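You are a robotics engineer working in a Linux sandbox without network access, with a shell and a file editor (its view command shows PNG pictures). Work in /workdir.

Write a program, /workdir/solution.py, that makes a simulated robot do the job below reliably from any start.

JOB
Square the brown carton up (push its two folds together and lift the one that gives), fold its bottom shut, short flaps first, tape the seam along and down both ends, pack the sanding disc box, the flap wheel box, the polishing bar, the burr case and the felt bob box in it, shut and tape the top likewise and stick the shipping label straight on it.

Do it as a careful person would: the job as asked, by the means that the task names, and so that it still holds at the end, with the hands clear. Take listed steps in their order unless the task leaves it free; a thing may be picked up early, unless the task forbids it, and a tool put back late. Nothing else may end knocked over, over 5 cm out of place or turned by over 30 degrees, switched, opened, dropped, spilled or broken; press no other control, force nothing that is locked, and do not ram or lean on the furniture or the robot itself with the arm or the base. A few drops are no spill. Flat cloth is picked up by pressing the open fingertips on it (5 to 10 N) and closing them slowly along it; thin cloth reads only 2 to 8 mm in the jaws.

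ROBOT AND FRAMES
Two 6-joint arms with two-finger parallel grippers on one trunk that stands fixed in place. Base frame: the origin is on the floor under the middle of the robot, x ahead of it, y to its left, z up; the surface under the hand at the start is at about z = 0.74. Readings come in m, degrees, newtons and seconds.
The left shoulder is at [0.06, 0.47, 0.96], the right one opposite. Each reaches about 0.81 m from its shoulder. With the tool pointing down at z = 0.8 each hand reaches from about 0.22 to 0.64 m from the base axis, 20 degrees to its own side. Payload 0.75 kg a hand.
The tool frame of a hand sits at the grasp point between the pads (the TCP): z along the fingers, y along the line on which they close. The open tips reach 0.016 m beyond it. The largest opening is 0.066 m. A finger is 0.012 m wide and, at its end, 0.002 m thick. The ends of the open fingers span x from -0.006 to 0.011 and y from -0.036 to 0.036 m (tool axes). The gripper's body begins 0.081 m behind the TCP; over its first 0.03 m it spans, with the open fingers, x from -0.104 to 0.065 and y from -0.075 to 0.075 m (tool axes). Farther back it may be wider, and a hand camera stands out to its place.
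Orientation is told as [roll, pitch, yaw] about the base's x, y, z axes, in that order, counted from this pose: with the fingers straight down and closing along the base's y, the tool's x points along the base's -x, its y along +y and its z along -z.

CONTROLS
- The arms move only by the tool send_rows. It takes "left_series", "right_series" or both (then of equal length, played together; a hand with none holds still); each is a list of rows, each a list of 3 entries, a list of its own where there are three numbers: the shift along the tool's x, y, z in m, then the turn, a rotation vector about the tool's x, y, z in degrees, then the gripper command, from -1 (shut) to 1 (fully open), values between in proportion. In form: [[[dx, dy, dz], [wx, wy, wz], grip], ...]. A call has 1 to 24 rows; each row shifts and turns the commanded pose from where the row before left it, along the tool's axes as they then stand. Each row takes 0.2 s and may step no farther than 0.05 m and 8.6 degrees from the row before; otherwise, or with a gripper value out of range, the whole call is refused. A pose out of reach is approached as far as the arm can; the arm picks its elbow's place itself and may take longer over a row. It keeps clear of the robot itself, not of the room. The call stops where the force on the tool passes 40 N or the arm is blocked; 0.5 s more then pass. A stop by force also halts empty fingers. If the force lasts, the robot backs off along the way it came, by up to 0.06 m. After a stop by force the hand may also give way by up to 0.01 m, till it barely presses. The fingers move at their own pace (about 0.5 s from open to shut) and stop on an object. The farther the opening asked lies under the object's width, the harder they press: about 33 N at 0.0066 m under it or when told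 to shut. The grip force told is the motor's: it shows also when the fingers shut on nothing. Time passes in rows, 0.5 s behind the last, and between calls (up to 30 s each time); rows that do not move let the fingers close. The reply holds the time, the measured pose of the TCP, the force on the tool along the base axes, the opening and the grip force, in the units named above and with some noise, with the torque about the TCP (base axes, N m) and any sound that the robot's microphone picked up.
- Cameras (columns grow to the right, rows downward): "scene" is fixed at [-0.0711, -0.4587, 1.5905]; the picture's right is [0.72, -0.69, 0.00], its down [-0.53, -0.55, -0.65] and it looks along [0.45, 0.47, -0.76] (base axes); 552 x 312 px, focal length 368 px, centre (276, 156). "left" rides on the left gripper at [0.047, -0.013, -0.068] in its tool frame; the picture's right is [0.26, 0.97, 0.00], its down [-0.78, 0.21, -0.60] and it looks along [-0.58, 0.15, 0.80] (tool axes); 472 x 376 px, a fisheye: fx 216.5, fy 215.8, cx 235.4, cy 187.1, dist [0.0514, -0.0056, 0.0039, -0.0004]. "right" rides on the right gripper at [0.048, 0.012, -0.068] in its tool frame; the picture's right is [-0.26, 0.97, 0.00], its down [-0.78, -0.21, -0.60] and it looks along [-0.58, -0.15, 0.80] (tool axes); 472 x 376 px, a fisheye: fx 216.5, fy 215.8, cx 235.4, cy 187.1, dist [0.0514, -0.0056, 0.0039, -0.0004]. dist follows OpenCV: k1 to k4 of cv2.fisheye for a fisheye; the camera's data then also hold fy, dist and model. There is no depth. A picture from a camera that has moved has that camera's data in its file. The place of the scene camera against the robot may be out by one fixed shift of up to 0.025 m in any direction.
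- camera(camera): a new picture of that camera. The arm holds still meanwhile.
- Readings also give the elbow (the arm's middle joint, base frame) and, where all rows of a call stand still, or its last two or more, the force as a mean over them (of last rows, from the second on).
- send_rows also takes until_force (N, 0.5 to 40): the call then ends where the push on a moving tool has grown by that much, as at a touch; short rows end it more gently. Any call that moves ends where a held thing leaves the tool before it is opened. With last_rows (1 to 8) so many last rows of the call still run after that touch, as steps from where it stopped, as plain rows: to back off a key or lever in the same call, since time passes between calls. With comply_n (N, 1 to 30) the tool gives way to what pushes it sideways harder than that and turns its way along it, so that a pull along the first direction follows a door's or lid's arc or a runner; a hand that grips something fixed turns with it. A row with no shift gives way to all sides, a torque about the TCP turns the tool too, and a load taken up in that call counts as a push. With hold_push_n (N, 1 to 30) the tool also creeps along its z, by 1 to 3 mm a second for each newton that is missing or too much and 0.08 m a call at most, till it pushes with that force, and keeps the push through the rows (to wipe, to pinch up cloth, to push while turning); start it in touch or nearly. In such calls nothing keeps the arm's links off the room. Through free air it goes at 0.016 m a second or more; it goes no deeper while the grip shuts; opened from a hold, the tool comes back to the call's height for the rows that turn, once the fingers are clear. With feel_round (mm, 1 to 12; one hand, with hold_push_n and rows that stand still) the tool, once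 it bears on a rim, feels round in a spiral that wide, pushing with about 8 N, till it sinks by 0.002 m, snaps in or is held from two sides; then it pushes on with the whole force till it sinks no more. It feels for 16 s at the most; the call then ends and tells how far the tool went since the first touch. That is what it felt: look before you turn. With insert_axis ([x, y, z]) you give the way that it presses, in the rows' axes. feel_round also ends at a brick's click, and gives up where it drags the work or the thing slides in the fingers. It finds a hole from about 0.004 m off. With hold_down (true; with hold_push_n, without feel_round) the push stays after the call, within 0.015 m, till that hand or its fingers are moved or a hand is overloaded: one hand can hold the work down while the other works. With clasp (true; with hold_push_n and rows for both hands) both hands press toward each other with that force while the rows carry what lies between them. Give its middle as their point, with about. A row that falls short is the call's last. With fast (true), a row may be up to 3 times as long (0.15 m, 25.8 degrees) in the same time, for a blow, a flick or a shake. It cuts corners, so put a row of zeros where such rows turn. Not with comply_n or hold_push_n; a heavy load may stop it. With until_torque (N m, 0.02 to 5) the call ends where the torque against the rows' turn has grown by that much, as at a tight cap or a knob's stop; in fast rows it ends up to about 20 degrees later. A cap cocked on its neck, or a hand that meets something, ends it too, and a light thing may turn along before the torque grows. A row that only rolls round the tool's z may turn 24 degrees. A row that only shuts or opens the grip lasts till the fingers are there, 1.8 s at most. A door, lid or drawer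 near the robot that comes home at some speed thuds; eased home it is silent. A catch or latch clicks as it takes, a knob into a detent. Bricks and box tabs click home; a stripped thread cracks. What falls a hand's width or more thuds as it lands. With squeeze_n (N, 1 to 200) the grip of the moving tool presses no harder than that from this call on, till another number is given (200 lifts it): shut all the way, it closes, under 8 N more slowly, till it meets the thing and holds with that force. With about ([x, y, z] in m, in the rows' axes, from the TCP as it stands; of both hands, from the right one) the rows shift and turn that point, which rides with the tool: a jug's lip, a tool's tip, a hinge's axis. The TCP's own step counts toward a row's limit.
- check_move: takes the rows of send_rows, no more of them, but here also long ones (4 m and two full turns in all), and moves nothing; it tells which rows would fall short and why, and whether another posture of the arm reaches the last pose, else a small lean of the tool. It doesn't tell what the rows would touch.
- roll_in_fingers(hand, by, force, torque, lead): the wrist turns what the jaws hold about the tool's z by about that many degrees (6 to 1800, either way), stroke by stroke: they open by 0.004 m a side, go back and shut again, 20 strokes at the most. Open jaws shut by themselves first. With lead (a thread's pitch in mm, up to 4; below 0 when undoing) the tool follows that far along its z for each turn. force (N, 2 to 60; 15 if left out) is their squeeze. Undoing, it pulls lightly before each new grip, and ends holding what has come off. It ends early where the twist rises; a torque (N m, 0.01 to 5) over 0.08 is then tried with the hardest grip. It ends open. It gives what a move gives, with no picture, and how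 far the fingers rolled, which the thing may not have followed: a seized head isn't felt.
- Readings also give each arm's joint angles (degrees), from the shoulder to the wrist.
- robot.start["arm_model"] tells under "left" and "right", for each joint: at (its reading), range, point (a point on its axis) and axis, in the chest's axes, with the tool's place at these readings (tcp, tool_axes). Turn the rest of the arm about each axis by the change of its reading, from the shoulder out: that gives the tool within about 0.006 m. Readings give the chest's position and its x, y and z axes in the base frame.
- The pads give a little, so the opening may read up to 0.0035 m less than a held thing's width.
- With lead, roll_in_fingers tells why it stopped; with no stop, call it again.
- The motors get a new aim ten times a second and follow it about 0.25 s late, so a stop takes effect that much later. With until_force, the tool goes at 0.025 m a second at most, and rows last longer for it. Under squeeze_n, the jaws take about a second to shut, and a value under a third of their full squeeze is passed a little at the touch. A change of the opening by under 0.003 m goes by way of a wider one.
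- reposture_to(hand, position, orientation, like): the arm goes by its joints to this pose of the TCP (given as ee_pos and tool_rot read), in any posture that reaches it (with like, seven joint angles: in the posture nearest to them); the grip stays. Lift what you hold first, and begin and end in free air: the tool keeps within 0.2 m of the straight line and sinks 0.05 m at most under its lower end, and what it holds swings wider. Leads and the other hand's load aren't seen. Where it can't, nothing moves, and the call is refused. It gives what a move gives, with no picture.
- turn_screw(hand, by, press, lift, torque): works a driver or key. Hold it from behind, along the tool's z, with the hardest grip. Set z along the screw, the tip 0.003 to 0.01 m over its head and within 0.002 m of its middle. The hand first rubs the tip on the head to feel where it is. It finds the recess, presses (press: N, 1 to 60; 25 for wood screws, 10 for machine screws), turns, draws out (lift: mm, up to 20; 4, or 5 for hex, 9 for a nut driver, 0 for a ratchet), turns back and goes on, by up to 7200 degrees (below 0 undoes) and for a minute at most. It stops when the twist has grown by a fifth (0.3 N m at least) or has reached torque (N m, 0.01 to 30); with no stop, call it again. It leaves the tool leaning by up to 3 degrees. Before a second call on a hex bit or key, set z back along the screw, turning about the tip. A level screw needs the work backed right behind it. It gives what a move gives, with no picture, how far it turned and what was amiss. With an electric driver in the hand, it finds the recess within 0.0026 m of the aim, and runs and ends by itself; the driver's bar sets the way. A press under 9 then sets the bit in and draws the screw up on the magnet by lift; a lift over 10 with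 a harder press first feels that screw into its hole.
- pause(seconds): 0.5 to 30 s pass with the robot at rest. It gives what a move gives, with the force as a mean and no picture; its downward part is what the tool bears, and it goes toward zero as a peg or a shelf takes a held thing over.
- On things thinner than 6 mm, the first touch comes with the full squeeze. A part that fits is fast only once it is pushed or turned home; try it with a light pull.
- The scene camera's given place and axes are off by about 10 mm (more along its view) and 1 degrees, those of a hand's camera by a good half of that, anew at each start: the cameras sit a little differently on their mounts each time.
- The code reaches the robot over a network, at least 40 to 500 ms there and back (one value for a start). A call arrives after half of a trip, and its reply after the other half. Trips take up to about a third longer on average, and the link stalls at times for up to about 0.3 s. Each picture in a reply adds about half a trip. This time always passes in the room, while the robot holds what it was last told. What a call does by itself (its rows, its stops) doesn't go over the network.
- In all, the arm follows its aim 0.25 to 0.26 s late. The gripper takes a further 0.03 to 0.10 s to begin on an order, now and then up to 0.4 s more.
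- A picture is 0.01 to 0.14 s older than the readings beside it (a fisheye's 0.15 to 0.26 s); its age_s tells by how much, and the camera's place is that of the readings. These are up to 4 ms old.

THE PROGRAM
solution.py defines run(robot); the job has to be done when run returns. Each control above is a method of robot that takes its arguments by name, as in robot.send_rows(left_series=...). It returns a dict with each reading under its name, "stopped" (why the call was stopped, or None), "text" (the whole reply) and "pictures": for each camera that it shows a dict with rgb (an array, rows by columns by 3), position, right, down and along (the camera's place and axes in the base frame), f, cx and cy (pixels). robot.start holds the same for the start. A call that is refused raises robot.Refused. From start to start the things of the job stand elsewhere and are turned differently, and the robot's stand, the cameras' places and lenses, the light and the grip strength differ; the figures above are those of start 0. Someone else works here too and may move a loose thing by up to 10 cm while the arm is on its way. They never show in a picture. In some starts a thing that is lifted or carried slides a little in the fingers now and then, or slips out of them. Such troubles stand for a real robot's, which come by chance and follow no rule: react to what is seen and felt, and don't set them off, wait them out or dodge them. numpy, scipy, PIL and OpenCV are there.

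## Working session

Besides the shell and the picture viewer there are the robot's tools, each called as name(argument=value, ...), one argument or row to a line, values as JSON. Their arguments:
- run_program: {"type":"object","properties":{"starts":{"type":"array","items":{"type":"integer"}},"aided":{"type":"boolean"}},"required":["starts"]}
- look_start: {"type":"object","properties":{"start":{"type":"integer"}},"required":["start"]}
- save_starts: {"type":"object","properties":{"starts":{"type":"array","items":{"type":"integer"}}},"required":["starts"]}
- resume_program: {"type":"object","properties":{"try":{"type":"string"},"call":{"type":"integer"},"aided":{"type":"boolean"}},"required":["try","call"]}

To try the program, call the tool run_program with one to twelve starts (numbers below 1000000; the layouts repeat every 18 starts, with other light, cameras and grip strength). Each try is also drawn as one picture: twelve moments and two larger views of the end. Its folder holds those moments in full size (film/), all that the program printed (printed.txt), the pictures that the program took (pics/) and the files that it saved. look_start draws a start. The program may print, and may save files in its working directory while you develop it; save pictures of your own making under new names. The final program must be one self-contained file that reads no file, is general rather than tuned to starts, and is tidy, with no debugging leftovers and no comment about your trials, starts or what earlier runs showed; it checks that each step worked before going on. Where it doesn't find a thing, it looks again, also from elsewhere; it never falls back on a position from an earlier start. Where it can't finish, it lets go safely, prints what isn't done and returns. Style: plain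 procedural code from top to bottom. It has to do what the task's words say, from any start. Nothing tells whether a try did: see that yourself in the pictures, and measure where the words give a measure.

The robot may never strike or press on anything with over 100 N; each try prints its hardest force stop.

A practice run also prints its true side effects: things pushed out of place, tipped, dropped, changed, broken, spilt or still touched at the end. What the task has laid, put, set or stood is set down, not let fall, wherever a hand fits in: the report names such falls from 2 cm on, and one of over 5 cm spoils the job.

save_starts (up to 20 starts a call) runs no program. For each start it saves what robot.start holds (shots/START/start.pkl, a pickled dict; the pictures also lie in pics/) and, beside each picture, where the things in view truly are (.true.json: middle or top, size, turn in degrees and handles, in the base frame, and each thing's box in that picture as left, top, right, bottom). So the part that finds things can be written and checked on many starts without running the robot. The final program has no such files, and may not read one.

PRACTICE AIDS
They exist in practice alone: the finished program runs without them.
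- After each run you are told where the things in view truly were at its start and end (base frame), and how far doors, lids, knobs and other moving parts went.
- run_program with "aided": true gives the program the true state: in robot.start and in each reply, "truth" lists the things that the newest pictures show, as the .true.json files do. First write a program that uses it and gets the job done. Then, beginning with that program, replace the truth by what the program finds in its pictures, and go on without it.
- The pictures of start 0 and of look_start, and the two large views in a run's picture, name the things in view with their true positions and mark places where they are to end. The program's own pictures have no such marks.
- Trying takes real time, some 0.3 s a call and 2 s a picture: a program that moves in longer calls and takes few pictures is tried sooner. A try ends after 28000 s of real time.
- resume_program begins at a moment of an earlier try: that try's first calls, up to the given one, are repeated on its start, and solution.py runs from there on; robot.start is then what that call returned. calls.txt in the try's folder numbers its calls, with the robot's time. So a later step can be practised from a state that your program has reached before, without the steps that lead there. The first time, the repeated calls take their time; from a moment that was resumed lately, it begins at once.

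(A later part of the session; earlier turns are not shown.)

run_program(
  starts=[2,3,5,9,11,13,14,16,30,33],
  aided=true,
)

```text
start 2: the program ran to its end; ended at 2638 s after 891 calls; force stops 0; side effects: none; picture: runs/055_start2/film.png
truly, at the start (base frame, m): sanding disc box middle [0.699, 0.207, 0.759], turned -122.0 degrees; brown carton inside top [0.453, 0.1, 0.818], turned -90.0 degrees; flap wheel box middle [0.505, 0.411, 0.758], turned -146.0 degrees; polishing bar middle [0.509, 0.304, 0.753], turned -40.0 degrees; burr case middle [0.384, -0.454, 0.751], turned 40.0 degrees; felt bob box middle [0.563, -0.44, 0.757], turned -24.0 degrees; shipping label middle [0.623, 0.345, 0.815], turned -90.0 degrees; brown carton back bottom flap middle [0.409, -0.05, 0.751], turned to 0.0 degrees (shut 90.0, open 0.0); brown carton left bottom flap middle [0.413, 0.135, 0.748], turned to 0.0 degrees (shut 90.0, open 0.0); brown carton left wall middle [0.495, 0.135, 0.748], turned to 2.0 degrees (shut 90.0, open 0.0); brown carton front bottom flap middle [0.409, 0.1, 0.742], turned to 0.0 degrees (shut 90.0, open 0.0); brown carton back wall middle [0.495, -0.05, 0.751], turned to 178.0 degrees (shut 90.0, open 0.0); brown carton left top flap middle [0.577, 0.135, 0.748], turned to 0.0 degrees (shut 90.0, open 0.0); label feeder middle [0.661, 0.345, 0.777], turned -90.0 degrees; brown carton front top flap middle [0.581, 0.1, 0.742], turned to 0.0 degrees (shut 90.0, open 0.0); brown carton back top flap middle [0.581, -0.05, 0.751], turned to 0.0 degrees (shut 90.0, open 0.0)
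truly, at the end (base frame, m): brown carton middle [0.466, 0.008, 0.79], turned -34.0 degrees; shipping label middle [0.444, -0.025, 0.84], turned -121.0 degrees; red tape gun middle [0.532, -0.266, 0.769], turned 0.0 degrees; brown carton back wall middle [0.383, -0.121, 0.79], turned to 91.1 degrees (shut 90.0, open 0.0); brown carton back top flap middle [0.404, -0.09, 0.838], turned to 90.1 degrees (shut 90.0, open 0.0); label feeder middle [0.661, 0.345, 0.777], turned -90.0 degrees
truly, parts that move: brown carton back bottom flap turns from 90 (shut) to 0 (open) degrees: 0 at the start, 0 to 90.3 on the way, 90 at the end; brown carton left bottom flap turns from 90 (shut) to 0 (open) degrees: 0 at the start, 0 to 134 on the way, 89.7 at the end; brown carton left wall turns from 90 (shut) to 0 (open) degrees: 2 at the start, 2 to 135.1 on the way, 88.9 at the end; brown carton front bottom flap turns from 90 (shut) to 0 (open) degrees: 0 at the start, 0 to 90.3 on the way, 90 at the end; brown carton back wall turns from 90 (shut) to 0 (open) degrees: 178 at the start, 45 to 178 on the way, 91.1 at the end; brown carton left top flap turns from 90 (shut) to 0 (open) degrees: 0 at the start, 0 to 131.1 on the way, 90 at the end; brown carton front top flap turns from 90 (shut) to 0 (open) degrees: 0 at the start, -77.6 to 90.3 on the way, 90.3 at the end; brown carton back top flap turns from 90 (shut) to 0 (open) degrees: 0 at the start, -78.6 to 90.3 on the way, 90.1 at the end
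ok

start 3: the program ran to its end; ended at 1585 s after 478 calls; force stops 0; side effects: none; picture: runs/055_start3/film.png
truly, at the start (base frame, m): brown carton middle [0.316, 0.054, 0.742], turned -73.0 degrees; sanding disc box middle [0.608, 0.221, 0.759], turned 14.0 degrees; brown carton inside top [0.276, 0.042, 0.818], turned -73.0 degrees; flap wheel box middle [0.385, 0.429, 0.758], turned 79.0 degrees; polishing bar middle [0.412, 0.289, 0.753], turned -106.0 degrees; burr case middle [0.431, -0.4, 0.751], turned -46.0 degrees; felt bob box middle [0.302, -0.423, 0.757], turned 90.0 degrees; shipping label middle [0.552, 0.386, 0.815], turned -120.0 degrees; brown carton back wall middle [0.36, -0.089, 0.751], turned to 178.0 degrees (shut 90.0, open 0.0); brown carton back bottom flap middle [0.278, -0.114, 0.751], turned to 0.0 degrees (shut 90.0, open 0.0); brown carton back top flap middle [0.443, -0.064, 0.751], turned to 0.0 degrees (shut 90.0, open 0.0); brown carton front bottom flap middle [0.234, 0.029, 0.742], turned to 0.0 degrees (shut 90.0, open 0.0); brown carton left wall middle [0.306, 0.088, 0.748], turned to 2.0 degrees (shut 90.0, open 0.0); brown carton front top flap middle [0.399, 0.08, 0.742], turned to 0.0 degrees (shut 90.0, open 0.0); red tape gun middle [0.476, -0.228, 0.769], turned 11.0 degrees; brown carton left bottom flap middle [0.227, 0.064, 0.748], turned to 0.0 degrees (shut 90.0, open 0.0)
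truly, at the end (base frame, m): brown carton middle [0.429, 0.064, 0.79], turned -28.0 degrees; brown carton inside top [0.392, -0.004, 0.748], turned -28.0 degrees; shipping label middle [0.411, 0.03, 0.84], turned -117.0 degrees; label feeder middle [0.585, 0.367, 0.777], turned -120.0 degrees; red tape gun middle [0.483, -0.23, 0.769], turned 9.0 degrees; brown carton back wall middle [0.356, -0.071, 0.79], turned to 90.1 degrees (shut 90.0, open 0.0); brown carton back top flap middle [0.374, -0.038, 0.838], turned to 90.0 degrees (shut 90.0, open 0.0)
truly, parts that move: brown carton back wall turns from 90 (shut) to 0 (open) degrees: 178 at the start, 45 to 178 on the way, 90.1 at the end; brown carton back bottom flap turns from 90 (shut) to 0 (open) degrees: 0 at the start, 0 to 90.4 on the way, 90 at the end; brown carton back top flap turns from 90 (shut) to 0 (open) degrees: 0 at the start, -77.8 to 90.3 on the way, 90 at the end; brown carton front bottom flap turns from 90 (shut) to 0 (open) degrees: 0 at the start, 0 to 90.4 on the way, 90 at the end; brown carton left wall turns from 90 (shut) to 0 (open) degrees: 2 at the start, 2 to 135.1 on the way, 89.9 at the end; brown carton front top flap turns from 90 (shut) to 0 (open) degrees: 0 at the start, -82.8 to 90.3 on the way, 90.3 at the end; brown carton left bottom flap turns from 90 (shut) to 0 (open) degrees: 0 at the start, 0 to 133 on the way, 89.7 at the end; brown carton left top flap turns from 90 (shut) to 0 (open) degrees: 0 at the start, 0 to 131.1 on the way, 90 at the end
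ok

start 5: the program ran to its end; ended at 914 s after 301 calls; force stops 0; side effects: none; picture: runs/055_start5/film.png
truly, at the start (base frame, m): brown carton middle [0.314, 0.129, 0.742], turned -80.0 degrees; sanding disc box middle [0.217, 0.325, 0.759], turned -117.0 degrees; brown carton inside top [0.273, 0.121, 0.818], turned -80.0 degrees; flap wheel box middle [0.332, 0.39, 0.758], turned 84.0 degrees; polishing bar middle [0.242, 0.57, 0.753], turned -93.0 degrees; burr case middle [0.422, -0.354, 0.751], turned 5.0 degrees; felt bob box middle [0.224, -0.393, 0.757], turned -86.0 degrees; shipping label middle [0.479, 0.358, 0.815], turned -105.0 degrees; label feeder middle [0.516, 0.348, 0.777], turned -105.0 degrees; brown carton left top flap middle [0.389, 0.178, 0.748], turned to 0.0 degrees (shut 90.0, open 0.0); red tape gun middle [0.42, -0.195, 0.769], turned 2.0 degrees; brown carton left wall middle [0.308, 0.163, 0.748], turned to 2.0 degrees (shut 90.0, open 0.0); brown carton front top flap middle [0.399, 0.144, 0.742], turned to 0.0 degrees (shut 90.0, open 0.0); brown carton left bottom flap middle [0.227, 0.149, 0.748], turned to 0.0 degrees (shut 90.0, open 0.0); depth sleeve middle [0.415, -0.82, 0.797], turned -90.0 degrees; brown carton front bottom flap middle [0.229, 0.113, 0.742], turned to 0.0 degrees (shut 90.0, open 0.0)
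truly, at the end (base frame, m): brown carton middle [0.312, -0.078, 0.864], turned -26.0 degrees; sanding disc box middle [0.217, 0.325, 0.759], turned -117.0 degrees; brown carton inside top [0.347, -0.009, 0.906], turned -26.0 degrees; flap wheel box middle [0.332, 0.39, 0.758], turned 84.0 degrees; polishing bar middle [0.242, 0.57, 0.753], turned -93.0 degrees; burr case middle [0.422, -0.354, 0.751], turned 5.0 degrees; felt bob box middle [0.224, -0.393, 0.757], turned -86.0 degrees; shipping label middle [0.479, 0.358, 0.815], turned -105.0 degrees; brown carton left bottom flap middle [0.282, 0.023, 0.908], turned to 90.0 degrees (shut 90.0, open 0.0); brown carton right bottom flap middle [0.414, -0.041, 0.908], turned to 90.0 degrees (shut 90.0, open 0.0); brown carton right wall middle [0.448, -0.059, 0.864], turned to 88.7 degrees (shut 90.0, open 0.0); brown carton left wall middle [0.248, 0.04, 0.864], turned to 88.7 degrees (shut 90.0, open 0.0); brown carton back bottom flap middle [0.367, 0.025, 0.912], turned to 90.3 degrees (shut 90.0, open 0.0); brown carton front bottom flap middle [0.329, -0.043, 0.912], turned to 90.2 degrees (shut 90.0, open 0.0); brown carton back wall middle [0.384, 0.059, 0.864], turned to 91.3 degrees (shut 90.0, open 0.0); brown carton right top flap middle [0.448, -0.059, 0.782], turned to 0.0 degrees (shut 90.0, open 0.0)
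truly, parts that move: brown carton left top flap turns from 90 (shut) to 0 (open) degrees: 0 at the start, 0 to 0 on the way, -0 at the end; brown carton left wall turns from 90 (shut) to 0 (open) degrees: 2 at the start, 2 to 135.1 on the way, 88.7 at the end; brown carton front top flap turns from 90 (shut) to 0 (open) degrees: 0 at the start, 0 to 2.7 on the way, 1.6 at the end; brown carton left bottom flap turns from 90 (shut) to 0 (open) degrees: 0 at the start, 0 to 134 on the way, 90 at the end; brown carton front bottom flap turns from 90 (shut) to 0 (open) degrees: 0 at the start, 0 to 90.3 on the way, 90.2 at the end; brown carton right wall turns from 90 (shut) to 0 (open) degrees: 2 at the start, 2 to 92.7 on the way, 88.7 at the end; brown carton right bottom flap turns from 90 (shut) to 0 (open) degrees: -0 at the start, -0 to 133.4 on the way, 90 at the end; brown carton back wall turns from 90 (shut) to 0 (open) degrees: 178 at the start, 45 to 178 on the way, 91.3 at the end
FAILED in 5: the carton does not take the shape that it should

start 9: the program ran to its end; ended at 1645 s after 570 calls; force stops 0; side effects: none; picture: runs/055_start9/film.png
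truly, at the start (base frame, m): sanding disc box middle [0.353, 0.426, 0.759], turned -76.0 degrees; brown carton inside top [0.403, 0.181, 0.818], turned -117.0 degrees; flap wheel box middle [0.295, 0.521, 0.758], turned -171.0 degrees; polishing bar middle [0.406, 0.56, 0.753], turned 131.0 degrees; burr case middle [0.323, -0.317, 0.751], turned -84.0 degrees; felt bob box middle [0.427, -0.337, 0.757], turned -28.0 degrees; shipping label middle [0.52, 0.491, 0.815], turned -77.0 degrees; brown carton back bottom flap middle [0.295, 0.067, 0.751], turned to 0.0 degrees (shut 90.0, open 0.0); brown carton back wall middle [0.372, 0.028, 0.751], turned to 178.0 degrees (shut 90.0, open 0.0); brown carton back top flap middle [0.449, -0.011, 0.751], turned to 0.0 degrees (shut 90.0, open 0.0); brown carton left bottom flap middle [0.382, 0.23, 0.748], turned to 0.0 degrees (shut 90.0, open 0.0); brown carton front bottom flap middle [0.363, 0.201, 0.742], turned to 0.0 degrees (shut 90.0, open 0.0); red tape gun middle [0.456, -0.154, 0.769], turned 8.0 degrees; label feeder middle [0.557, 0.5, 0.777], turned -77.0 degrees; brown carton left wall middle [0.456, 0.193, 0.748], turned to 2.0 degrees (shut 90.0, open 0.0); brown carton front top flap middle [0.517, 0.123, 0.742], turned to 0.0 degrees (shut 90.0, open 0.0)
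truly, at the end (base frame, m): brown carton middle [0.431, 0.072, 0.79], turned -28.0 degrees; shipping label middle [0.52, 0.491, 0.815], turned -77.0 degrees; brown carton front top flap middle [0.413, 0.039, 0.838], turned to 90.3 degrees (shut 90.0, open 0.0); red tape gun middle [0.485, -0.168, 0.769], turned -2.0 degrees; brown carton left top flap middle [0.329, 0.04, 0.834], turned to 90.0 degrees (shut 90.0, open 0.0); brown carton right top flap middle [0.459, -0.03, 0.834], turned to 90.0 degrees (shut 90.0, open 0.0); brown carton right wall middle [0.493, -0.048, 0.79], turned to 89.9 degrees (shut 90.0, open 0.0); brown carton back top flap middle [0.376, -0.029, 0.838], turned to 90.1 degrees (shut 90.0, open 0.0); brown carton left wall middle [0.296, 0.058, 0.79], turned to 89.9 degrees (shut 90.0, open 0.0); brown carton back wall middle [0.358, -0.063, 0.79], turned to 90.1 degrees (shut 90.0, open 0.0); leaflet middle [0.746, 0.09, 0.873], turned -91.0 degrees; pen middle [0.84, -0.375, 0.745], turned -75.0 degrees
truly, parts that move: brown carton back bottom flap turns from 90 (shut) to 0 (open) degrees: 0 at the start, 0 to 90.3 on the way, 90 at the end; brown carton back wall turns from 90 (shut) to 0 (open) degrees: 178 at the start, 45 to 178 on the way, 90.1 at the end; brown carton back top flap turns from 90 (shut) to 0 (open) degrees: 0 at the start, -76.9 to 90.3 on the way, 90.1 at the end; brown carton left bottom flap turns from 90 (shut) to 0 (open) degrees: 0 at the start, 0 to 133.8 on the way, 89.7 at the end; brown carton front bottom flap turns from 90 (shut) to 0 (open) degrees: 0 at the start, 0 to 90.3 on the way, 90 at the end; brown carton left wall turns from 90 (shut) to 0 (open) degrees: 2 at the start, 2 to 135 on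 the way, 89.9 at the end; brown carton front top flap turns from 90 (shut) to 0 (open) degrees: 0 at the start, -80.6 to 90.3 on the way, 90.3 at the end; brown carton left top flap turns from 90 (shut) to 0 (open) degrees: 0 at the start, 0 to 131.1 on the way, 90 at the end
FAILED in 11: the carton does not take the shape that it should

start 11: the program ran to its end; ended at 1586 s after 464 calls; force stops 0; side effects: none; picture: runs/055_start11/film.png
truly, at the start (base frame, m): brown carton middle [0.395, 0.1, 0.742], turned -90.0 degrees; sanding disc box middle [0.395, 0.35, 0.759], turned 22.0 degrees; brown carton inside top [0.353, 0.1, 0.818], turned -90.0 degrees; flap wheel box middle [0.293, 0.277, 0.758], turned 104.0 degrees; polishing bar middle [0.311, 0.498, 0.753], turned 170.0 degrees; burr case middle [0.326, -0.464, 0.751], turned -60.0 degrees; felt bob box middle [0.416, -0.443, 0.757], turned -136.0 degrees; shipping label middle [0.523, 0.345, 0.815], turned -90.0 degrees; label feeder middle [0.561, 0.345, 0.777], turned -90.0 degrees; brown carton back bottom flap middle [0.309, -0.05, 0.751], turned to 0.0 degrees (shut 90.0, open 0.0); brown carton back wall middle [0.395, -0.05, 0.751], turned to 178.0 degrees (shut 90.0, open 0.0); brown carton back top flap middle [0.481, -0.05, 0.751], turned to 0.0 degrees (shut 90.0, open 0.0); brown carton left top flap middle [0.477, 0.135, 0.748], turned to 0.0 degrees (shut 90.0, open 0.0); red tape gun middle [0.414, -0.265, 0.769], turned 0.0 degrees; brown carton front bottom flap middle [0.309, 0.1, 0.742], turned to 0.0 degrees (shut 90.0, open 0.0); brown carton left wall middle [0.395, 0.135, 0.748], turned to 2.0 degrees (shut 90.0, open 0.0)
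truly, at the end (base frame, m): brown carton middle [0.446, 0.009, 0.79], turned -35.0 degrees; shipping label middle [0.422, -0.024, 0.84], turned -122.0 degrees; red tape gun middle [0.418, -0.267, 0.769], turned 0.0 degrees; label feeder middle [0.561, 0.345, 0.777], turned -90.0 degrees; brown carton back wall middle [0.359, -0.118, 0.79], turned to 90.2 degrees (shut 90.0, open 0.0); brown carton back top flap middle [0.38, -0.086, 0.838], turned to 90.1 degrees (shut 90.0, open 0.0); brown carton right wall middle [0.494, -0.118, 0.79], turned to 89.8 degrees (shut 90.0, open 0.0)
truly, parts that move: brown carton back bottom flap turns from 90 (shut) to 0 (open) degrees: 0 at the start, 0 to 90.3 on the way, 90 at the end; brown carton back wall turns from 90 (shut) to 0 (open) degrees: 178 at the start, 45 to 178 on the way, 90.2 at the end; brown carton back top flap turns from 90 (shut) to 0 (open) degrees: 0 at the start, -77 to 90.3 on the way, 90.1 at the end; brown carton left top flap turns from 90 (shut) to 0 (open) degrees: 0 at the start, 0 to 131.1 on the way, 90 at the end; brown carton front bottom flap turns from 90 (shut) to 0 (open) degrees: 0 at the start, 0 to 90.3 on the way, 90 at the end; brown carton left wall turns from 90 (shut) to 0 (open) degrees: 2 at the start, 2 to 135 on the way, 89.8 at the end; brown carton left bottom flap turns from 90 (shut) to 0 (open) degrees: 0 at the start, 0 to 133.6 on the way, 89.7 at the end; brown carton front top flap turns from 90 (shut) to 0 (open) degrees: 0 at the start, -78.6 to 90.3 on the way, 90.3 at the end
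ok

start 13: the program ran to its end; ended at 971 s after 288 calls; force stops 0; side effects: none; picture: runs/055_start13/film.png
truly, at the start (base frame, m): brown carton middle [0.345, 0.15, 0.742], turned -90.0 degrees; sanding disc box middle [0.244, 0.519, 0.759], turned 133.0 degrees; brown carton inside top [0.303, 0.15, 0.818], turned -90.0 degrees; flap wheel box middle [0.354, 0.532, 0.758], turned -36.0 degrees; polishing bar middle [0.556, 0.234, 0.753], turned 130.0 degrees; burr case middle [0.271, -0.387, 0.751], turned 114.0 degrees; felt bob box middle [0.384, -0.366, 0.757], turned -19.0 degrees; shipping label middle [0.473, 0.395, 0.815], turned -90.0 degrees; brown carton back wall middle [0.345, 0.0, 0.751], turned to 178.0 degrees (shut 90.0, open 0.0); brown carton back top flap middle [0.431, 0.0, 0.751], turned to 0.0 degrees (shut 90.0, open 0.0); brown carton back bottom flap middle [0.259, 0.0, 0.751], turned to 0.0 degrees (shut 90.0, open 0.0); brown carton front top flap middle [0.431, 0.15, 0.742], turned to 0.0 degrees (shut 90.0, open 0.0); brown carton left wall middle [0.345, 0.185, 0.748], turned to 2.0 degrees (shut 90.0, open 0.0); brown carton front bottom flap middle [0.259, 0.15, 0.742], turned to 0.0 degrees (shut 90.0, open 0.0); brown carton left top flap middle [0.428, 0.185, 0.748], turned to 0.0 degrees (shut 90.0, open 0.0); red tape gun middle [0.363, -0.215, 0.769], turned 0.0 degrees
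truly, at the end (base frame, m): brown carton middle [0.318, -0.088, 0.864], turned -27.0 degrees; sanding disc box middle [0.244, 0.519, 0.759], turned 133.0 degrees; brown carton inside top [0.353, -0.019, 0.906], turned -27.0 degrees; flap wheel box middle [0.354, 0.532, 0.758], turned -36.0 degrees; polishing bar middle [0.556, 0.234, 0.753], turned 130.0 degrees; burr case middle [0.271, -0.387, 0.751], turned 114.0 degrees; felt bob box middle [0.384, -0.366, 0.757], turned -19.0 degrees; shipping label middle [0.473, 0.395, 0.815], turned -90.0 degrees; brown carton left bottom flap middle [0.289, 0.013, 0.908], turned to 90.0 degrees (shut 90.0, open 0.0); brown carton right bottom flap middle [0.42, -0.053, 0.908], turned to 90.0 degrees (shut 90.0, open 0.0); brown carton right wall middle [0.454, -0.071, 0.864], turned to 88.9 degrees (shut 90.0, open 0.0); brown carton back bottom flap middle [0.373, 0.014, 0.912], turned to 90.3 degrees (shut 90.0, open 0.0); brown carton left wall middle [0.255, 0.032, 0.864], turned to 88.9 degrees (shut 90.0, open 0.0); brown carton front bottom flap middle [0.336, -0.054, 0.912], turned to 90.2 degrees (shut 90.0, open 0.0); brown carton back wall middle [0.391, 0.048, 0.864], turned to 91.1 degrees (shut 90.0, open 0.0); brown carton right top flap middle [0.454, -0.071, 0.782], turned to 0.0 degrees (shut 90.0, open 0.0)
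truly, parts that move: brown carton back wall turns from 90 (shut) to 0 (open) degrees: 178 at the start, 45 to 178 on the way, 91.1 at the end; brown carton back top flap turns from 90 (shut) to 0 (open) degrees: 0 at the start, -3 to 1.7 on the way, -0.3 at the end; brown carton back bottom flap turns from 90 (shut) to 0 (open) degrees: 0 at the start, 0 to 90.3 on the way, 90.3 at the end; brown carton front top flap turns from 90 (shut) to 0 (open) degrees: 0 at the start, 0 to 3.6 on the way, 1.5 at the end; brown carton left wall turns from 90 (shut) to 0 (open) degrees: 2 at the start, 2 to 135 on the way, 88.9 at the end; brown carton front bottom flap turns from 90 (shut) to 0 (open) degrees: 0 at the start, 0 to 90.3 on the way, 90.2 at the end; brown carton left top flap turns from 90 (shut) to 0 (open) degrees: 0 at the start, 0 to 0 on the way, -0 at the end; brown carton left bottom flap turns from 90 (shut) to 0 (open) degrees: 0 at the start, 0 to 133.2 on the way, 90 at the end
FAILED in 5: the carton does not take the shape that it should

start 14: the program ran to its end; ended at 1641 s after 467 calls; force stops 0; side effects: none; picture: runs/055_start14/film.png
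truly, at the start (base frame, m): brown carton middle [0.345, 0.1, 0.742], turned -90.0 degrees; sanding disc box middle [0.409, 0.462, 0.759], turned -44.0 degrees; brown carton inside top [0.303, 0.1, 0.818], turned -90.0 degrees; flap wheel box middle [0.303, 0.465, 0.758], turned -175.0 degrees; polishing bar middle [0.288, 0.364, 0.753], turned -20.0 degrees; burr case middle [0.417, -0.425, 0.751], turned 176.0 degrees; felt bob box middle [0.298, -0.477, 0.757], turned -67.0 degrees; shipping label middle [0.473, 0.345, 0.815], turned -90.0 degrees; label feeder middle [0.511, 0.345, 0.777], turned -90.0 degrees; brown carton back bottom flap middle [0.259, -0.05, 0.751], turned to 0.0 degrees (shut 90.0, open 0.0); brown carton back wall middle [0.345, -0.05, 0.751], turned to 178.0 degrees (shut 90.0, open 0.0); brown carton front bottom flap middle [0.259, 0.1, 0.742], turned to 0.0 degrees (shut 90.0, open 0.0); brown carton left bottom flap middle [0.263, 0.135, 0.748], turned to 0.0 degrees (shut 90.0, open 0.0); brown carton back top flap middle [0.431, -0.05, 0.751], turned to 0.0 degrees (shut 90.0, open 0.0); brown carton left wall middle [0.345, 0.135, 0.748], turned to 2.0 degrees (shut 90.0, open 0.0); brown carton front top flap middle [0.431, 0.1, 0.742], turned to 0.0 degrees (shut 90.0, open 0.0)
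truly, at the end (base frame, m): brown carton middle [0.462, 0.002, 0.79], turned -35.0 degrees; shipping label middle [0.437, -0.03, 0.84], turned -125.0 degrees; red tape gun middle [0.369, -0.268, 0.769], turned -1.0 degrees; label feeder middle [0.511, 0.345, 0.777], turned -90.0 degrees; brown carton back wall middle [0.374, -0.124, 0.79], turned to 90.1 degrees (shut 90.0, open 0.0); brown carton back top flap middle [0.395, -0.093, 0.838], turned to 90.0 degrees (shut 90.0, open 0.0); brown carton back bottom flap middle [0.395, -0.093, 0.742], turned to 90.0 degrees (shut 90.0, open 0.0)
truly, parts that move: brown carton back bottom flap turns from 90 (shut) to 0 (open) degrees: 0 at the start, 0 to 90.3 on the way, 90 at the end; brown carton back wall turns from 90 (shut) to 0 (open) degrees: 178 at the start, 45 to 178 on the way, 90.1 at the end; brown carton front bottom flap turns from 90 (shut) to 0 (open) degrees: 0 at the start, 0 to 90.3 on the way, 90 at the end; brown carton left bottom flap turns from 90 (shut) to 0 (open) degrees: 0 at the start, 0 to 133.6 on the way, 89.7 at the end; brown carton back top flap turns from 90 (shut) to 0 (open) degrees: 0 at the start, -77.3 to 90.3 on the way, 90 at the end; brown carton left wall turns from 90 (shut) to 0 (open) degrees: 2 at the start, 2 to 135 on the way, 89.9 at the end; brown carton front top flap turns from 90 (shut) to 0 (open) degrees: 0 at the start, -77.7 to 90.3 on the way, 90.3 at the end; brown carton left top flap turns from 90 (shut) to 0 (open) degrees: 0 at the start, 0 to 131.1 on the way, 90 at the end
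ok

start 16: the program ran to its end; ended at 1676 s after 535 calls; force stops 2, the hardest at 47 N; side effects: none; picture: runs/055_start16/film.png
truly, at the start (base frame, m): sanding disc box middle [0.26, 0.32, 0.759], turned 106.0 degrees; brown carton inside top [0.345, 0.1, 0.818], turned -76.0 degrees; flap wheel box middle [0.262, 0.44, 0.758], turned 68.0 degrees; polishing bar middle [0.364, 0.487, 0.753], turned -63.0 degrees; burr case middle [0.24, -0.41, 0.751], turned -150.0 degrees; felt bob box middle [0.439, -0.403, 0.757], turned -22.0 degrees; shipping label middle [0.388, 0.333, 0.815], turned -94.0 degrees; brown carton back bottom flap middle [0.339, -0.057, 0.751], turned to 0.0 degrees (shut 90.0, open 0.0); label feeder middle [0.426, 0.33, 0.777], turned -94.0 degrees; brown carton back wall middle [0.422, -0.035, 0.751], turned to 178.0 degrees (shut 90.0, open 0.0); brown carton front bottom flap middle [0.302, 0.089, 0.742], turned to 0.0 degrees (shut 90.0, open 0.0); brown carton left bottom flap middle [0.297, 0.124, 0.748], turned to 0.0 degrees (shut 90.0, open 0.0); brown carton left wall middle [0.377, 0.144, 0.748], turned to 2.0 degrees (shut 90.0, open 0.0); red tape gun middle [0.383, -0.23, 0.769], turned -5.0 degrees; brown carton left top flap middle [0.457, 0.164, 0.748], turned to 0.0 degrees (shut 90.0, open 0.0); brown carton back top flap middle [0.506, -0.014, 0.751], turned to 0.0 degrees (shut 90.0, open 0.0)
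truly, at the end (base frame, m): brown carton middle [0.472, 0.017, 0.79], turned -35.0 degrees; shipping label middle [0.449, -0.014, 0.84], turned -137.0 degrees; brown carton back top flap middle [0.405, -0.078, 0.838], turned to 90.0 degrees (shut 90.0, open 0.0); brown carton left top flap middle [0.367, -0.004, 0.834], turned to 89.9 degrees (shut 90.0, open 0.0); brown carton front top flap middle [0.45, -0.014, 0.838], turned to 90.2 degrees (shut 90.0, open 0.0); brown carton back wall middle [0.383, -0.109, 0.79], turned to 90.0 degrees (shut 90.0, open 0.0); brown carton left wall middle [0.336, 0.019, 0.79], turned to 90.0 degrees (shut 90.0, open 0.0); label feeder middle [0.427, 0.33, 0.777], turned -94.0 degrees; red tape gun middle [0.385, -0.232, 0.769], turned -6.0 degrees; leaflet middle [0.731, 0.142, 0.873], turned -98.0 degrees
truly, parts that move: brown carton back bottom flap turns from 90 (shut) to 0 (open) degrees: 0 at the start, 0 to 90.4 on the way, 90 at the end; brown carton back wall turns from 90 (shut) to 0 (open) degrees: 178 at the start, 45 to 178 on the way, 90 at the end; brown carton front bottom flap turns from 90 (shut) to 0 (open) degrees: 0 at the start, 0 to 90.4 on the way, 90 at the end; brown carton left bottom flap turns from 90 (shut) to 0 (open) degrees: 0 at the start, 0 to 133.1 on the way, 89.7 at the end; brown carton left wall turns from 90 (shut) to 0 (open) degrees: 2 at the start, 2 to 135.1 on the way, 90 at the end; brown carton left top flap turns from 90 (shut) to 0 (open) degrees: 0 at the start, 0 to 131.1 on the way, 89.9 at the end; brown carton back top flap turns from 90 (shut) to 0 (open) degrees: 0 at the start, -78.2 to 90.3 on the way, 90 at the end; brown carton front top flap turns from 90 (shut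) to 0 (open) degrees: 0 at the start, -80.1 to 90.3 on the way, 90.2 at the end
FAILED in 12: the label is not seen to lie straight on the carton

start 30: the program ran to its end; ended at 1548 s after 486 calls; force stops 0; side effects: none; picture: runs/055_start30/film.png
truly, at the start (base frame, m): brown carton middle [0.399, 0.196, 0.742], turned -55.0 degrees; sanding disc box middle [0.264, 0.371, 0.759], turned -70.0 degrees; brown carton inside top [0.365, 0.171, 0.818], turned -55.0 degrees; flap wheel box middle [0.327, 0.499, 0.758], turned 169.0 degrees; polishing bar middle [0.468, 0.369, 0.753], turned 161.0 degrees; burr case middle [0.441, -0.332, 0.751], turned 153.0 degrees; felt bob box middle [0.444, -0.452, 0.757], turned 104.0 degrees; shipping label middle [0.601, 0.327, 0.815], turned -80.0 degrees; brown carton back bottom flap middle [0.415, 0.023, 0.751], turned to 0.0 degrees (shut 90.0, open 0.0); brown carton front bottom flap middle [0.329, 0.146, 0.742], turned to 0.0 degrees (shut 90.0, open 0.0); brown carton left bottom flap middle [0.311, 0.177, 0.748], turned to 0.0 degrees (shut 90.0, open 0.0); brown carton back wall middle [0.486, 0.073, 0.751], turned to 178.0 degrees (shut 90.0, open 0.0); brown carton left wall middle [0.379, 0.224, 0.748], turned to 2.0 degrees (shut 90.0, open 0.0); red tape gun middle [0.504, -0.167, 0.769], turned 4.0 degrees; brown carton left top flap middle [0.446, 0.272, 0.748], turned to 0.0 degrees (shut 90.0, open 0.0); brown carton back top flap middle [0.556, 0.123, 0.751], turned to 0.0 degrees (shut 90.0, open 0.0)
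truly, at the end (base frame, m): brown carton middle [0.445, 0.074, 0.79], turned -30.0 degrees; brown carton inside top [0.408, 0.007, 0.748], turned -30.0 degrees; shipping label middle [0.423, 0.038, 0.84], turned -118.0 degrees; label feeder middle [0.639, 0.333, 0.777], turned -80.0 degrees; red tape gun middle [0.507, -0.168, 0.769], turned 4.0 degrees; brown carton back wall middle [0.372, -0.062, 0.79], turned to 91.2 degrees (shut 90.0, open 0.0)
truly, parts that move: brown carton back bottom flap turns from 90 (shut) to 0 (open) degrees: 0 at the start, 0 to 90.3 on the way, 90 at the end; brown carton front bottom flap turns from 90 (shut) to 0 (open) degrees: 0 at the start, 0 to 90.3 on the way, 90 at the end; brown carton left bottom flap turns from 90 (shut) to 0 (open) degrees: 0 at the start, 0 to 133.2 on the way, 89.7 at the end; brown carton back wall turns from 90 (shut) to 0 (open) degrees: 178 at the start, 45 to 178 on the way, 91.2 at the end; brown carton left wall turns from 90 (shut) to 0 (open) degrees: 2 at the start, 2 to 135 on the way, 88.8 at the end; brown carton left top flap turns from 90 (shut) to 0 (open) degrees: 0 at the start, 0 to 131.1 on the way, 90 at the end; brown carton back top flap turns from 90 (shut) to 0 (open) degrees: 0 at the start, -78.3 to 90.3 on the way, 90 at the end; brown carton front top flap turns from 90 (shut) to 0 (open) degrees: 0 at the start, -78.3 to 90.3 on the way, 90.3 at the end
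ok

start 33: the program ran to its end; ended at 1802 s after 534 calls; force stops 0; side effects: none; picture: runs/055_start33/film.png
truly, at the start (base frame, m): brown carton middle [0.378, 0.161, 0.742], turned -117.0 degrees; sanding disc box middle [0.357, 0.542, 0.759], turned -1.0 degrees; brown carton inside top [0.34, 0.18, 0.818], turned -117.0 degrees; flap wheel box middle [0.432, 0.366, 0.758], turned -82.0 degrees; polishing bar middle [0.295, 0.376, 0.753], turned 18.0 degrees; burr case middle [0.284, -0.327, 0.751], turned -142.0 degrees; felt bob box middle [0.439, -0.346, 0.757], turned -140.0 degrees; shipping label middle [0.545, 0.382, 0.815], turned -100.0 degrees; brown carton back wall middle [0.31, 0.027, 0.751], turned to 178.0 degrees (shut 90.0, open 0.0); brown carton back bottom flap middle [0.233, 0.066, 0.751], turned to 0.0 degrees (shut 90.0, open 0.0); brown carton back top flap middle [0.387, -0.011, 0.751], turned to 0.0 degrees (shut 90.0, open 0.0); brown carton front bottom flap middle [0.3, 0.2, 0.742], turned to 0.0 degrees (shut 90.0, open 0.0); brown carton left wall middle [0.393, 0.193, 0.748], turned to 2.0 degrees (shut 90.0, open 0.0); brown carton front top flap middle [0.455, 0.123, 0.742], turned to 0.0 degrees (shut 90.0, open 0.0); brown carton left bottom flap middle [0.32, 0.23, 0.748], turned to 0.0 degrees (shut 90.0, open 0.0); brown carton left top flap middle [0.467, 0.156, 0.748], turned to 0.0 degrees (shut 90.0, open 0.0)
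truly, at the end (base frame, m): brown carton middle [0.419, 0.066, 0.79], turned -30.0 degrees; brown carton inside top [0.381, 0.0, 0.748], turned -30.0 degrees; shipping label middle [0.398, 0.031, 0.84], turned -120.0 degrees; red tape gun middle [0.37, -0.201, 0.769], turned -3.0 degrees; label feeder middle [0.583, 0.376, 0.777], turned -100.0 degrees; depth sleeve middle [0.415, -0.82, 0.797], turned -90.0 degrees; brown carton back wall middle [0.343, -0.067, 0.79], turned to 90.1 degrees (shut 90.0, open 0.0); brown carton left top flap middle [0.317, 0.036, 0.834], turned to 90.0 degrees (shut 90.0, open 0.0); brown carton back top flap middle [0.362, -0.034, 0.838], turned to 90.1 degrees (shut 90.0, open 0.0)
truly, parts that move: brown carton back wall turns from 90 (shut) to 0 (open) degrees: 178 at the start, 45 to 178 on the way, 90.1 at the end; brown carton back bottom flap turns from 90 (shut) to 0 (open) degrees: 0 at the start, 0 to 90.5 on the way, 90 at the end; brown carton back top flap turns from 90 (shut) to 0 (open) degrees: 0 at the start, -76.9 to 90.3 on the way, 90.1 at the end; brown carton front bottom flap turns from 90 (shut) to 0 (open) degrees: 0 at the start, 0 to 90.5 on the way, 90 at the end; brown carton left wall turns from 90 (shut) to 0 (open) degrees: 2 at the start, 2 to 135 on the way, 89.9 at the end; brown carton front top flap turns from 90 (shut) to 0 (open) degrees: 0 at the start, -79.9 to 90.3 on the way, 90.3 at the end; brown carton left bottom flap turns from 90 (shut) to 0 (open) degrees: 0 at the start, 0 to 133.5 on the way, 89.7 at the end; brown carton left top flap turns from 90 (shut) to 0 (open) degrees: 0 at the start, 0 to 131.1 on the way, 90 at the end
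ok
```

```bash
cd /workdir; python dev/top2.py 55_5 55_13 55_9 55_2 55_3 55_11 | sed 's/ M-0.[012]//g; s/ M0.[01]//g'; grep -h -e STOP -e TROUBLE runs/055_start*/out.txt | cut -c1-165
```

```text
55_11:163 g32 |125,-1,33 t-1 p+6 M0.9R |73,-4,63 t-2 p-1R |43,-5,62 t-1 p+0R |-28,-9,62 t0 p-0 M0.2R |-122,-7,54 t0 p+0 M-0.4R |-126,-14,22 t0 p-4 M-1.0R |-126,-13,19 t0 p-6 M-1.1 |-127,-18,14 t-1 p-8 M-1.2 |-127,-18,14 t-2 p-9 M-1.4
55_11:417 g32 |124,-4,32 t-1 p+6 M0.9R |78,-6,60 t-2 p+0R |44,-8,60 t-2 p-0R |-28,-9,60 t-2 p-0R |-117,-9,54 t-1 p+0 M-0.4R |-130,-6,55 t-1 p+0 M-0.4 |-125,-12,22 t0 p-4 M-1.1RR
55_13:170 g22 |126,-4,31 t0 p+7 M0.9R |79,-9,62 t0 p-0R |45,-13,62 t1 p-0R |-23,-11,61 t1 p+0 |-119,-10,55 t1 p-0 M-0.4
55_13:210 g22 |128,-4,29 t1 p+7 M1.0R |83,-8,61 t0 p+1R |51,-8,62 t1 p+1R |-19,-12,62 t1 p+1 M0.2R |-120,-11,56 t2 p-0 M-0.4 |-124,-21,21 t1 p-6 M-0.8 |-126,-28,15 t-1 p-8 M-1.0 |-128,-40,10 t-2 p-10 M-1.2
55_13:257 g22 |128,-6,31 t2 p+7 M0.9R |89,-7,62 t1 p+2R |56,-5,62 t1 p+2 M0.2R |-16,-5,62 t1 p+2 M0.2R |-119,-6,56 t0 p+0 M-0.4R |-125,-16,19 t-1 p-7 M-0.9R |-125,-19,18 t-2 p-7 M-1.2 |-130,-44,12 t-5 p-10 M-1.1
55_2:393 g24 |126,9,35 t-3 p+7 M0.9R |78,4,62 t-4 p+0R |46,4,63 t-4 p+0 M0.2R |-24,4,62 t-4 p+1R |-106,4,63 t-2 p+1R |-128,3,54 t-2 p-0 M-0.4 |-125,-3,13 t-3 p-7 M-1.0RR
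55_2:841 g23 |128,8,32 t-2 p+8 M0.8R |78,0,60 t-3 p+1R |45,0,60 t-2 p+0R |-22,-1,60 t-2 p+1 M0.2R |-119,-2,53 t0 p+0 M-0.4R |-130,0,50 t-1 p-1 M-0.5 |-126,-1,10 t-1 p-7 M-1.1RR
55_3:198 g32 |125,-3,28 t0 p+6 M1.0R |80,-8,62 t-1 p+0R |45,-9,61 t0 p-0R |-21,-11,62 t0 p+0 M0.2R |-124,-8,52 t1 p-1 M-0.5R |-130,-12,51 t0 p-1 M-0.5 |-126,-14,10 t-2 p-7 M-1.3R |-126,-20,10 t-3 p-8 M-1.3 |-128,-31,7 t-3 p-9 M-1.5
55_3:423 g32 |127,-3,31 t0 p+7 M1.1R |75,-8,60 t0 p-0R |40,-11,60 t0 p-1R |-29,-8,59 t0 p-0R |-122,-6,56 t0 p-1 M-0.4R |-126,-12,18 t0 p-6 M-0.9R |-126,-16,17 t-1 p-7 M-1.1 |-128,-30,13 t-2 p-9 M-1.2 |-129,-37,12 t-2 p-10 M-1.4
55_5:176 g21 |125,-2,35 t0 p+8 M0.8R |74,-6,62 t-1 p+0R |39,-10,62 t0 p+0R |-30,-13,62 t0 p+0R |-124,-12,53 t1 p+0 M-0.4 |-129,-25,12 t-2 p-7 M-0.7 |-130,-30,12 t-3 p-8 M-0.9 |-130,-33,8 t-3 p-10 M-1.0
55_5:223 g21 |128,-2,35 t0 p+9 M0.8R |75,-9,62 t-1 p+0R |40,-12,62 t0 p+0R |-30,-13,62 t0 p+0R |-121,-15,55 t1 p+1 M-0.4 |-126,-19,14 t-2 p-7 M-0.7 |-127,-30,15 t-3 p-8 M-0.9 |-128,-35,11 t-3 p-10 M-1.0 |-130,-44,8 t-3 p-12 M-1.0
55_5:270 g22 |128,0,34 t0 p+8 M0.8R |77,-9,62 t0 p+1R |42,-10,62 t0 p+0R |-26,-12,62 t0 p+1R |-120,-17,54 t1 p+0 M-0.4R |-126,-26,12 t-2 p-7 M-0.8 |-127,-28,11 t-3 p-8 M-1.0 |-129,-40,7 t-3 p-11 M-1.0
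55_9:189 g21 |126,1,32 t1 p+8 M0.6R |77,-5,62 t0 p-0R |44,-6,62 t0 p+0R |-26,-6,62 t0 p-0R |-124,-1,51 t-2 p-1 M-0.5R |-128,-19,12 t-3 p-8 M-0.9R |-128,-22,9 t-4 p-9 M-1.2 |-130,-30,7 t-5 p-12 M-1.3
55_9:441 g21 |126,-4,29 t3 p+7 M0.9R |93,-5,60 t2 p+4 |59,-6,60 t3 p+4 M0.2 |-10,-7,60 t3 p+4 M0.2 |-126,-47,60 t16 p-2 M-0.3
55_9:476 g20 |127,-2,35 t1 p+8 M0.7R |77,-6,60 t-1 p+0R |41,-8,60 t0 p+0R |-29,-11,59 t0 p+0 |-120,-9,56 t0 p-0 M-0.4R
55_9:536 g20 |128,-2,31 t1 p+8 M0.9R |81,-6,60 t-1 p+1R |47,-10,59 t0 p+0R |-25,-9,59 t0 p-0 |-115,-8,57 t1 p+0 M-0.3R |-125,-24,17 t-1 p-8 M-0.8R |-123,-28,16 t-2 p-9 M-1.0 |-128,-41,6 t-3 p-12 M-1.1 |-128,-46,3 t-4 p-14 M-1.1
275 t960 STOP stopped in row 10 (left hand): the held thing left the tool; the commanded pose is now the measured one t: 963.0 left_ee_pos: [0.329, 0.4963, 0.8202] l
275 t963 TROUBLE an arm was stopped on its way ['pack', 'insist', 'pack_item', 'perform', 'play']
288 t970 TROUBLE the carton does not take the shape that it should ['_run_code', '<module>', 'run', 'tape_seam', 'work_until']
99 t246 STOP stopped in row 8 (left hand): the force on the tool passed its limit at 40 N (the readings are from after the stop); the commanded pose is now the measu
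99 t248 TROUBLE an arm was stopped on its way ['square_up', 'work_until', 'open_carton', 'perform', 'play']
122 t302 STOP None t: 303.3 left_ee_pos: [0.2891, 0.1162, 0.7591] left_tool_rot: [41.6, 1.0, 177.3] left_ft_force: [1.1, 0.7, 0.6] left_ft_torque: [0.13, -0.06, 0.04
122 t303 TROUBLE an arm was stopped on its way ['square_up', 'work_until', 'open_carton', 'perform', 'play']
144 t348 STOP stopped in row 5 (left hand): the force on the tool passed its limit at 47 N (the readings are from after the stop); the commanded pose is now the meas
144 t350 TROUBLE an arm was stopped on its way ['square_up', 'work_until', 'open_carton', 'perform', 'play']
535 t1676 TROUBLE the label is not seen to lie straight on the carton ['_run_module_as_main', '_run_code', '<module>', 'run', 'stick_label']
170 t575 TROUBLE the tape gun does not sit in the hand as it should ['work_until', 'lay_tape', 'insist', 'ready_gun', 'see_gun_hold']
196 t639 TROUBLE the tape gun does not sit in the hand as it should ['work_until', 'lay_tape', 'insist', 'ready_gun', 'see_gun_hold']
222 t703 TROUBLE the tape gun does not sit in the hand as it should ['work_until', 'lay_tape', 'insist', 'ready_gun', 'see_gun_hold']
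248 t767 TROUBLE the tape gun does not sit in the hand as it should ['work_until', 'lay_tape', 'insist', 'ready_gun', 'see_gun_hold']
281 t848 TROUBLE the tape gun does not sit in the hand as it should ['work_until', 'lay_tape', 'insist', 'ready_gun', 'see_gun_hold']
307 t913 TROUBLE the tape gun does not sit in the hand as it should ['work_until', 'lay_tape', 'insist', 'ready_gun', 'see_gun_hold']
333 t976 TROUBLE the tape gun does not sit in the hand as it should ['work_until', 'lay_tape', 'insist', 'ready_gun', 'see_gun_hold']
359 t1041 TROUBLE the tape gun does not sit in the hand as it should ['work_until', 'lay_tape', 'insist', 'ready_gun', 'see_gun_hold']
464 t1400 TROUBLE the fingers have missed the sanding disc box ['run', 'pack', 'insist', 'pack_item', 'grip']
645 t1966 TROUBLE the tape gun does not sit in the hand as it should ['work_until', 'lay_tape', 'insist', 'ready_gun', 'see_gun_hold']
671 t2031 TROUBLE the tape gun does not sit in the hand as it should ['work_until', 'lay_tape', 'insist', 'ready_gun', 'see_gun_hold']
697 t2095 TROUBLE the tape gun does not sit in the hand as it should ['work_until', 'lay_tape', 'insist', 'ready_gun', 'see_gun_hold']
723 t2159 TROUBLE the tape gun does not sit in the hand as it should ['work_until', 'lay_tape', 'insist', 'ready_gun', 'see_gun_hold']
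761 t2260 TROUBLE the tape gun does not sit in the hand as it should ['work_until', 'lay_tape', 'insist', 'ready_gun', 'see_gun_hold']
787 t2323 TROUBLE the tape gun does not sit in the hand as it should ['work_until', 'lay_tape', 'insist', 'ready_gun', 'see_gun_hold']
813 t2387 TROUBLE the tape gun does not sit in the hand as it should ['work_until', 'lay_tape', 'insist', 'ready_gun', 'see_gun_hold']
170 t567 TROUBLE the tape gun does not sit in the hand as it should ['work_until', 'lay_tape', 'insist', 'ready_gun', 'see_gun_hold']
246 t834 TROUBLE the fingers have missed the sanding disc box ['run', 'pack', 'insist', 'pack_item', 'grip']
322 t1089 TROUBLE the fingers have missed the polishing bar ['run', 'pack', 'insist', 'pack_item', 'grip']
301 t913 TROUBLE the carton does not take the shape that it should ['_run_code', '<module>', 'run', 'tape_seam', 'work_until']
206 t652 STOP None t: 654.5 left_ee_pos: [0.3159, 0.4544, 0.999] left_tool_rot: [1.3, 0.7, -1.8] left_ft_force: [3.4, -0.8, -0.9] left_ft_torque: [-0.01, -0.07, -0.0
206 t654 TROUBLE an arm was stopped on its way ['put_gun_back', 'carry_out', 'go_to_start', 'travel', 'play']
276 t875 STOP stopped in row 10 (left hand): the held thing left the tool; the commanded pose is now the measured one t: 878.6 left_ee_pos: [0.3089, 0.5231, 0.8455] 
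276 t878 TROUBLE an arm was stopped on its way ['pack', 'insist', 'pack_item', 'perform', 'play']
419 t1252 STOP stopped in row 7 (right hand): the held thing left the tool; the commanded pose is now the measured one t: 1255.4 left_ee_pos: [0.2789, 0.1607, 0.983]
419 t1255 TROUBLE an arm was stopped on its way ['insist', 'ready_gun', 'take_gun', 'perform', 'play']
513 t1501 STOP stopped in row 7 (right hand): the held thing left the tool; the commanded pose is now the measured one t: 1503.6 left_ee_pos: [0.2806, 0.1579, 0.9434
513 t1503 TROUBLE an arm was stopped on its way ['insist', 'ready_gun', 'take_gun', 'perform', 'play']
548 t1595 TROUBLE a hand has not met what it should ['work_until', 'lay_tape', 'tape_far_end', 'perform', 'play']
570 t1645 TROUBLE the carton does not take the shape that it should ['_run_code', '<module>', 'run', 'tape_seam', 'work_until']
```

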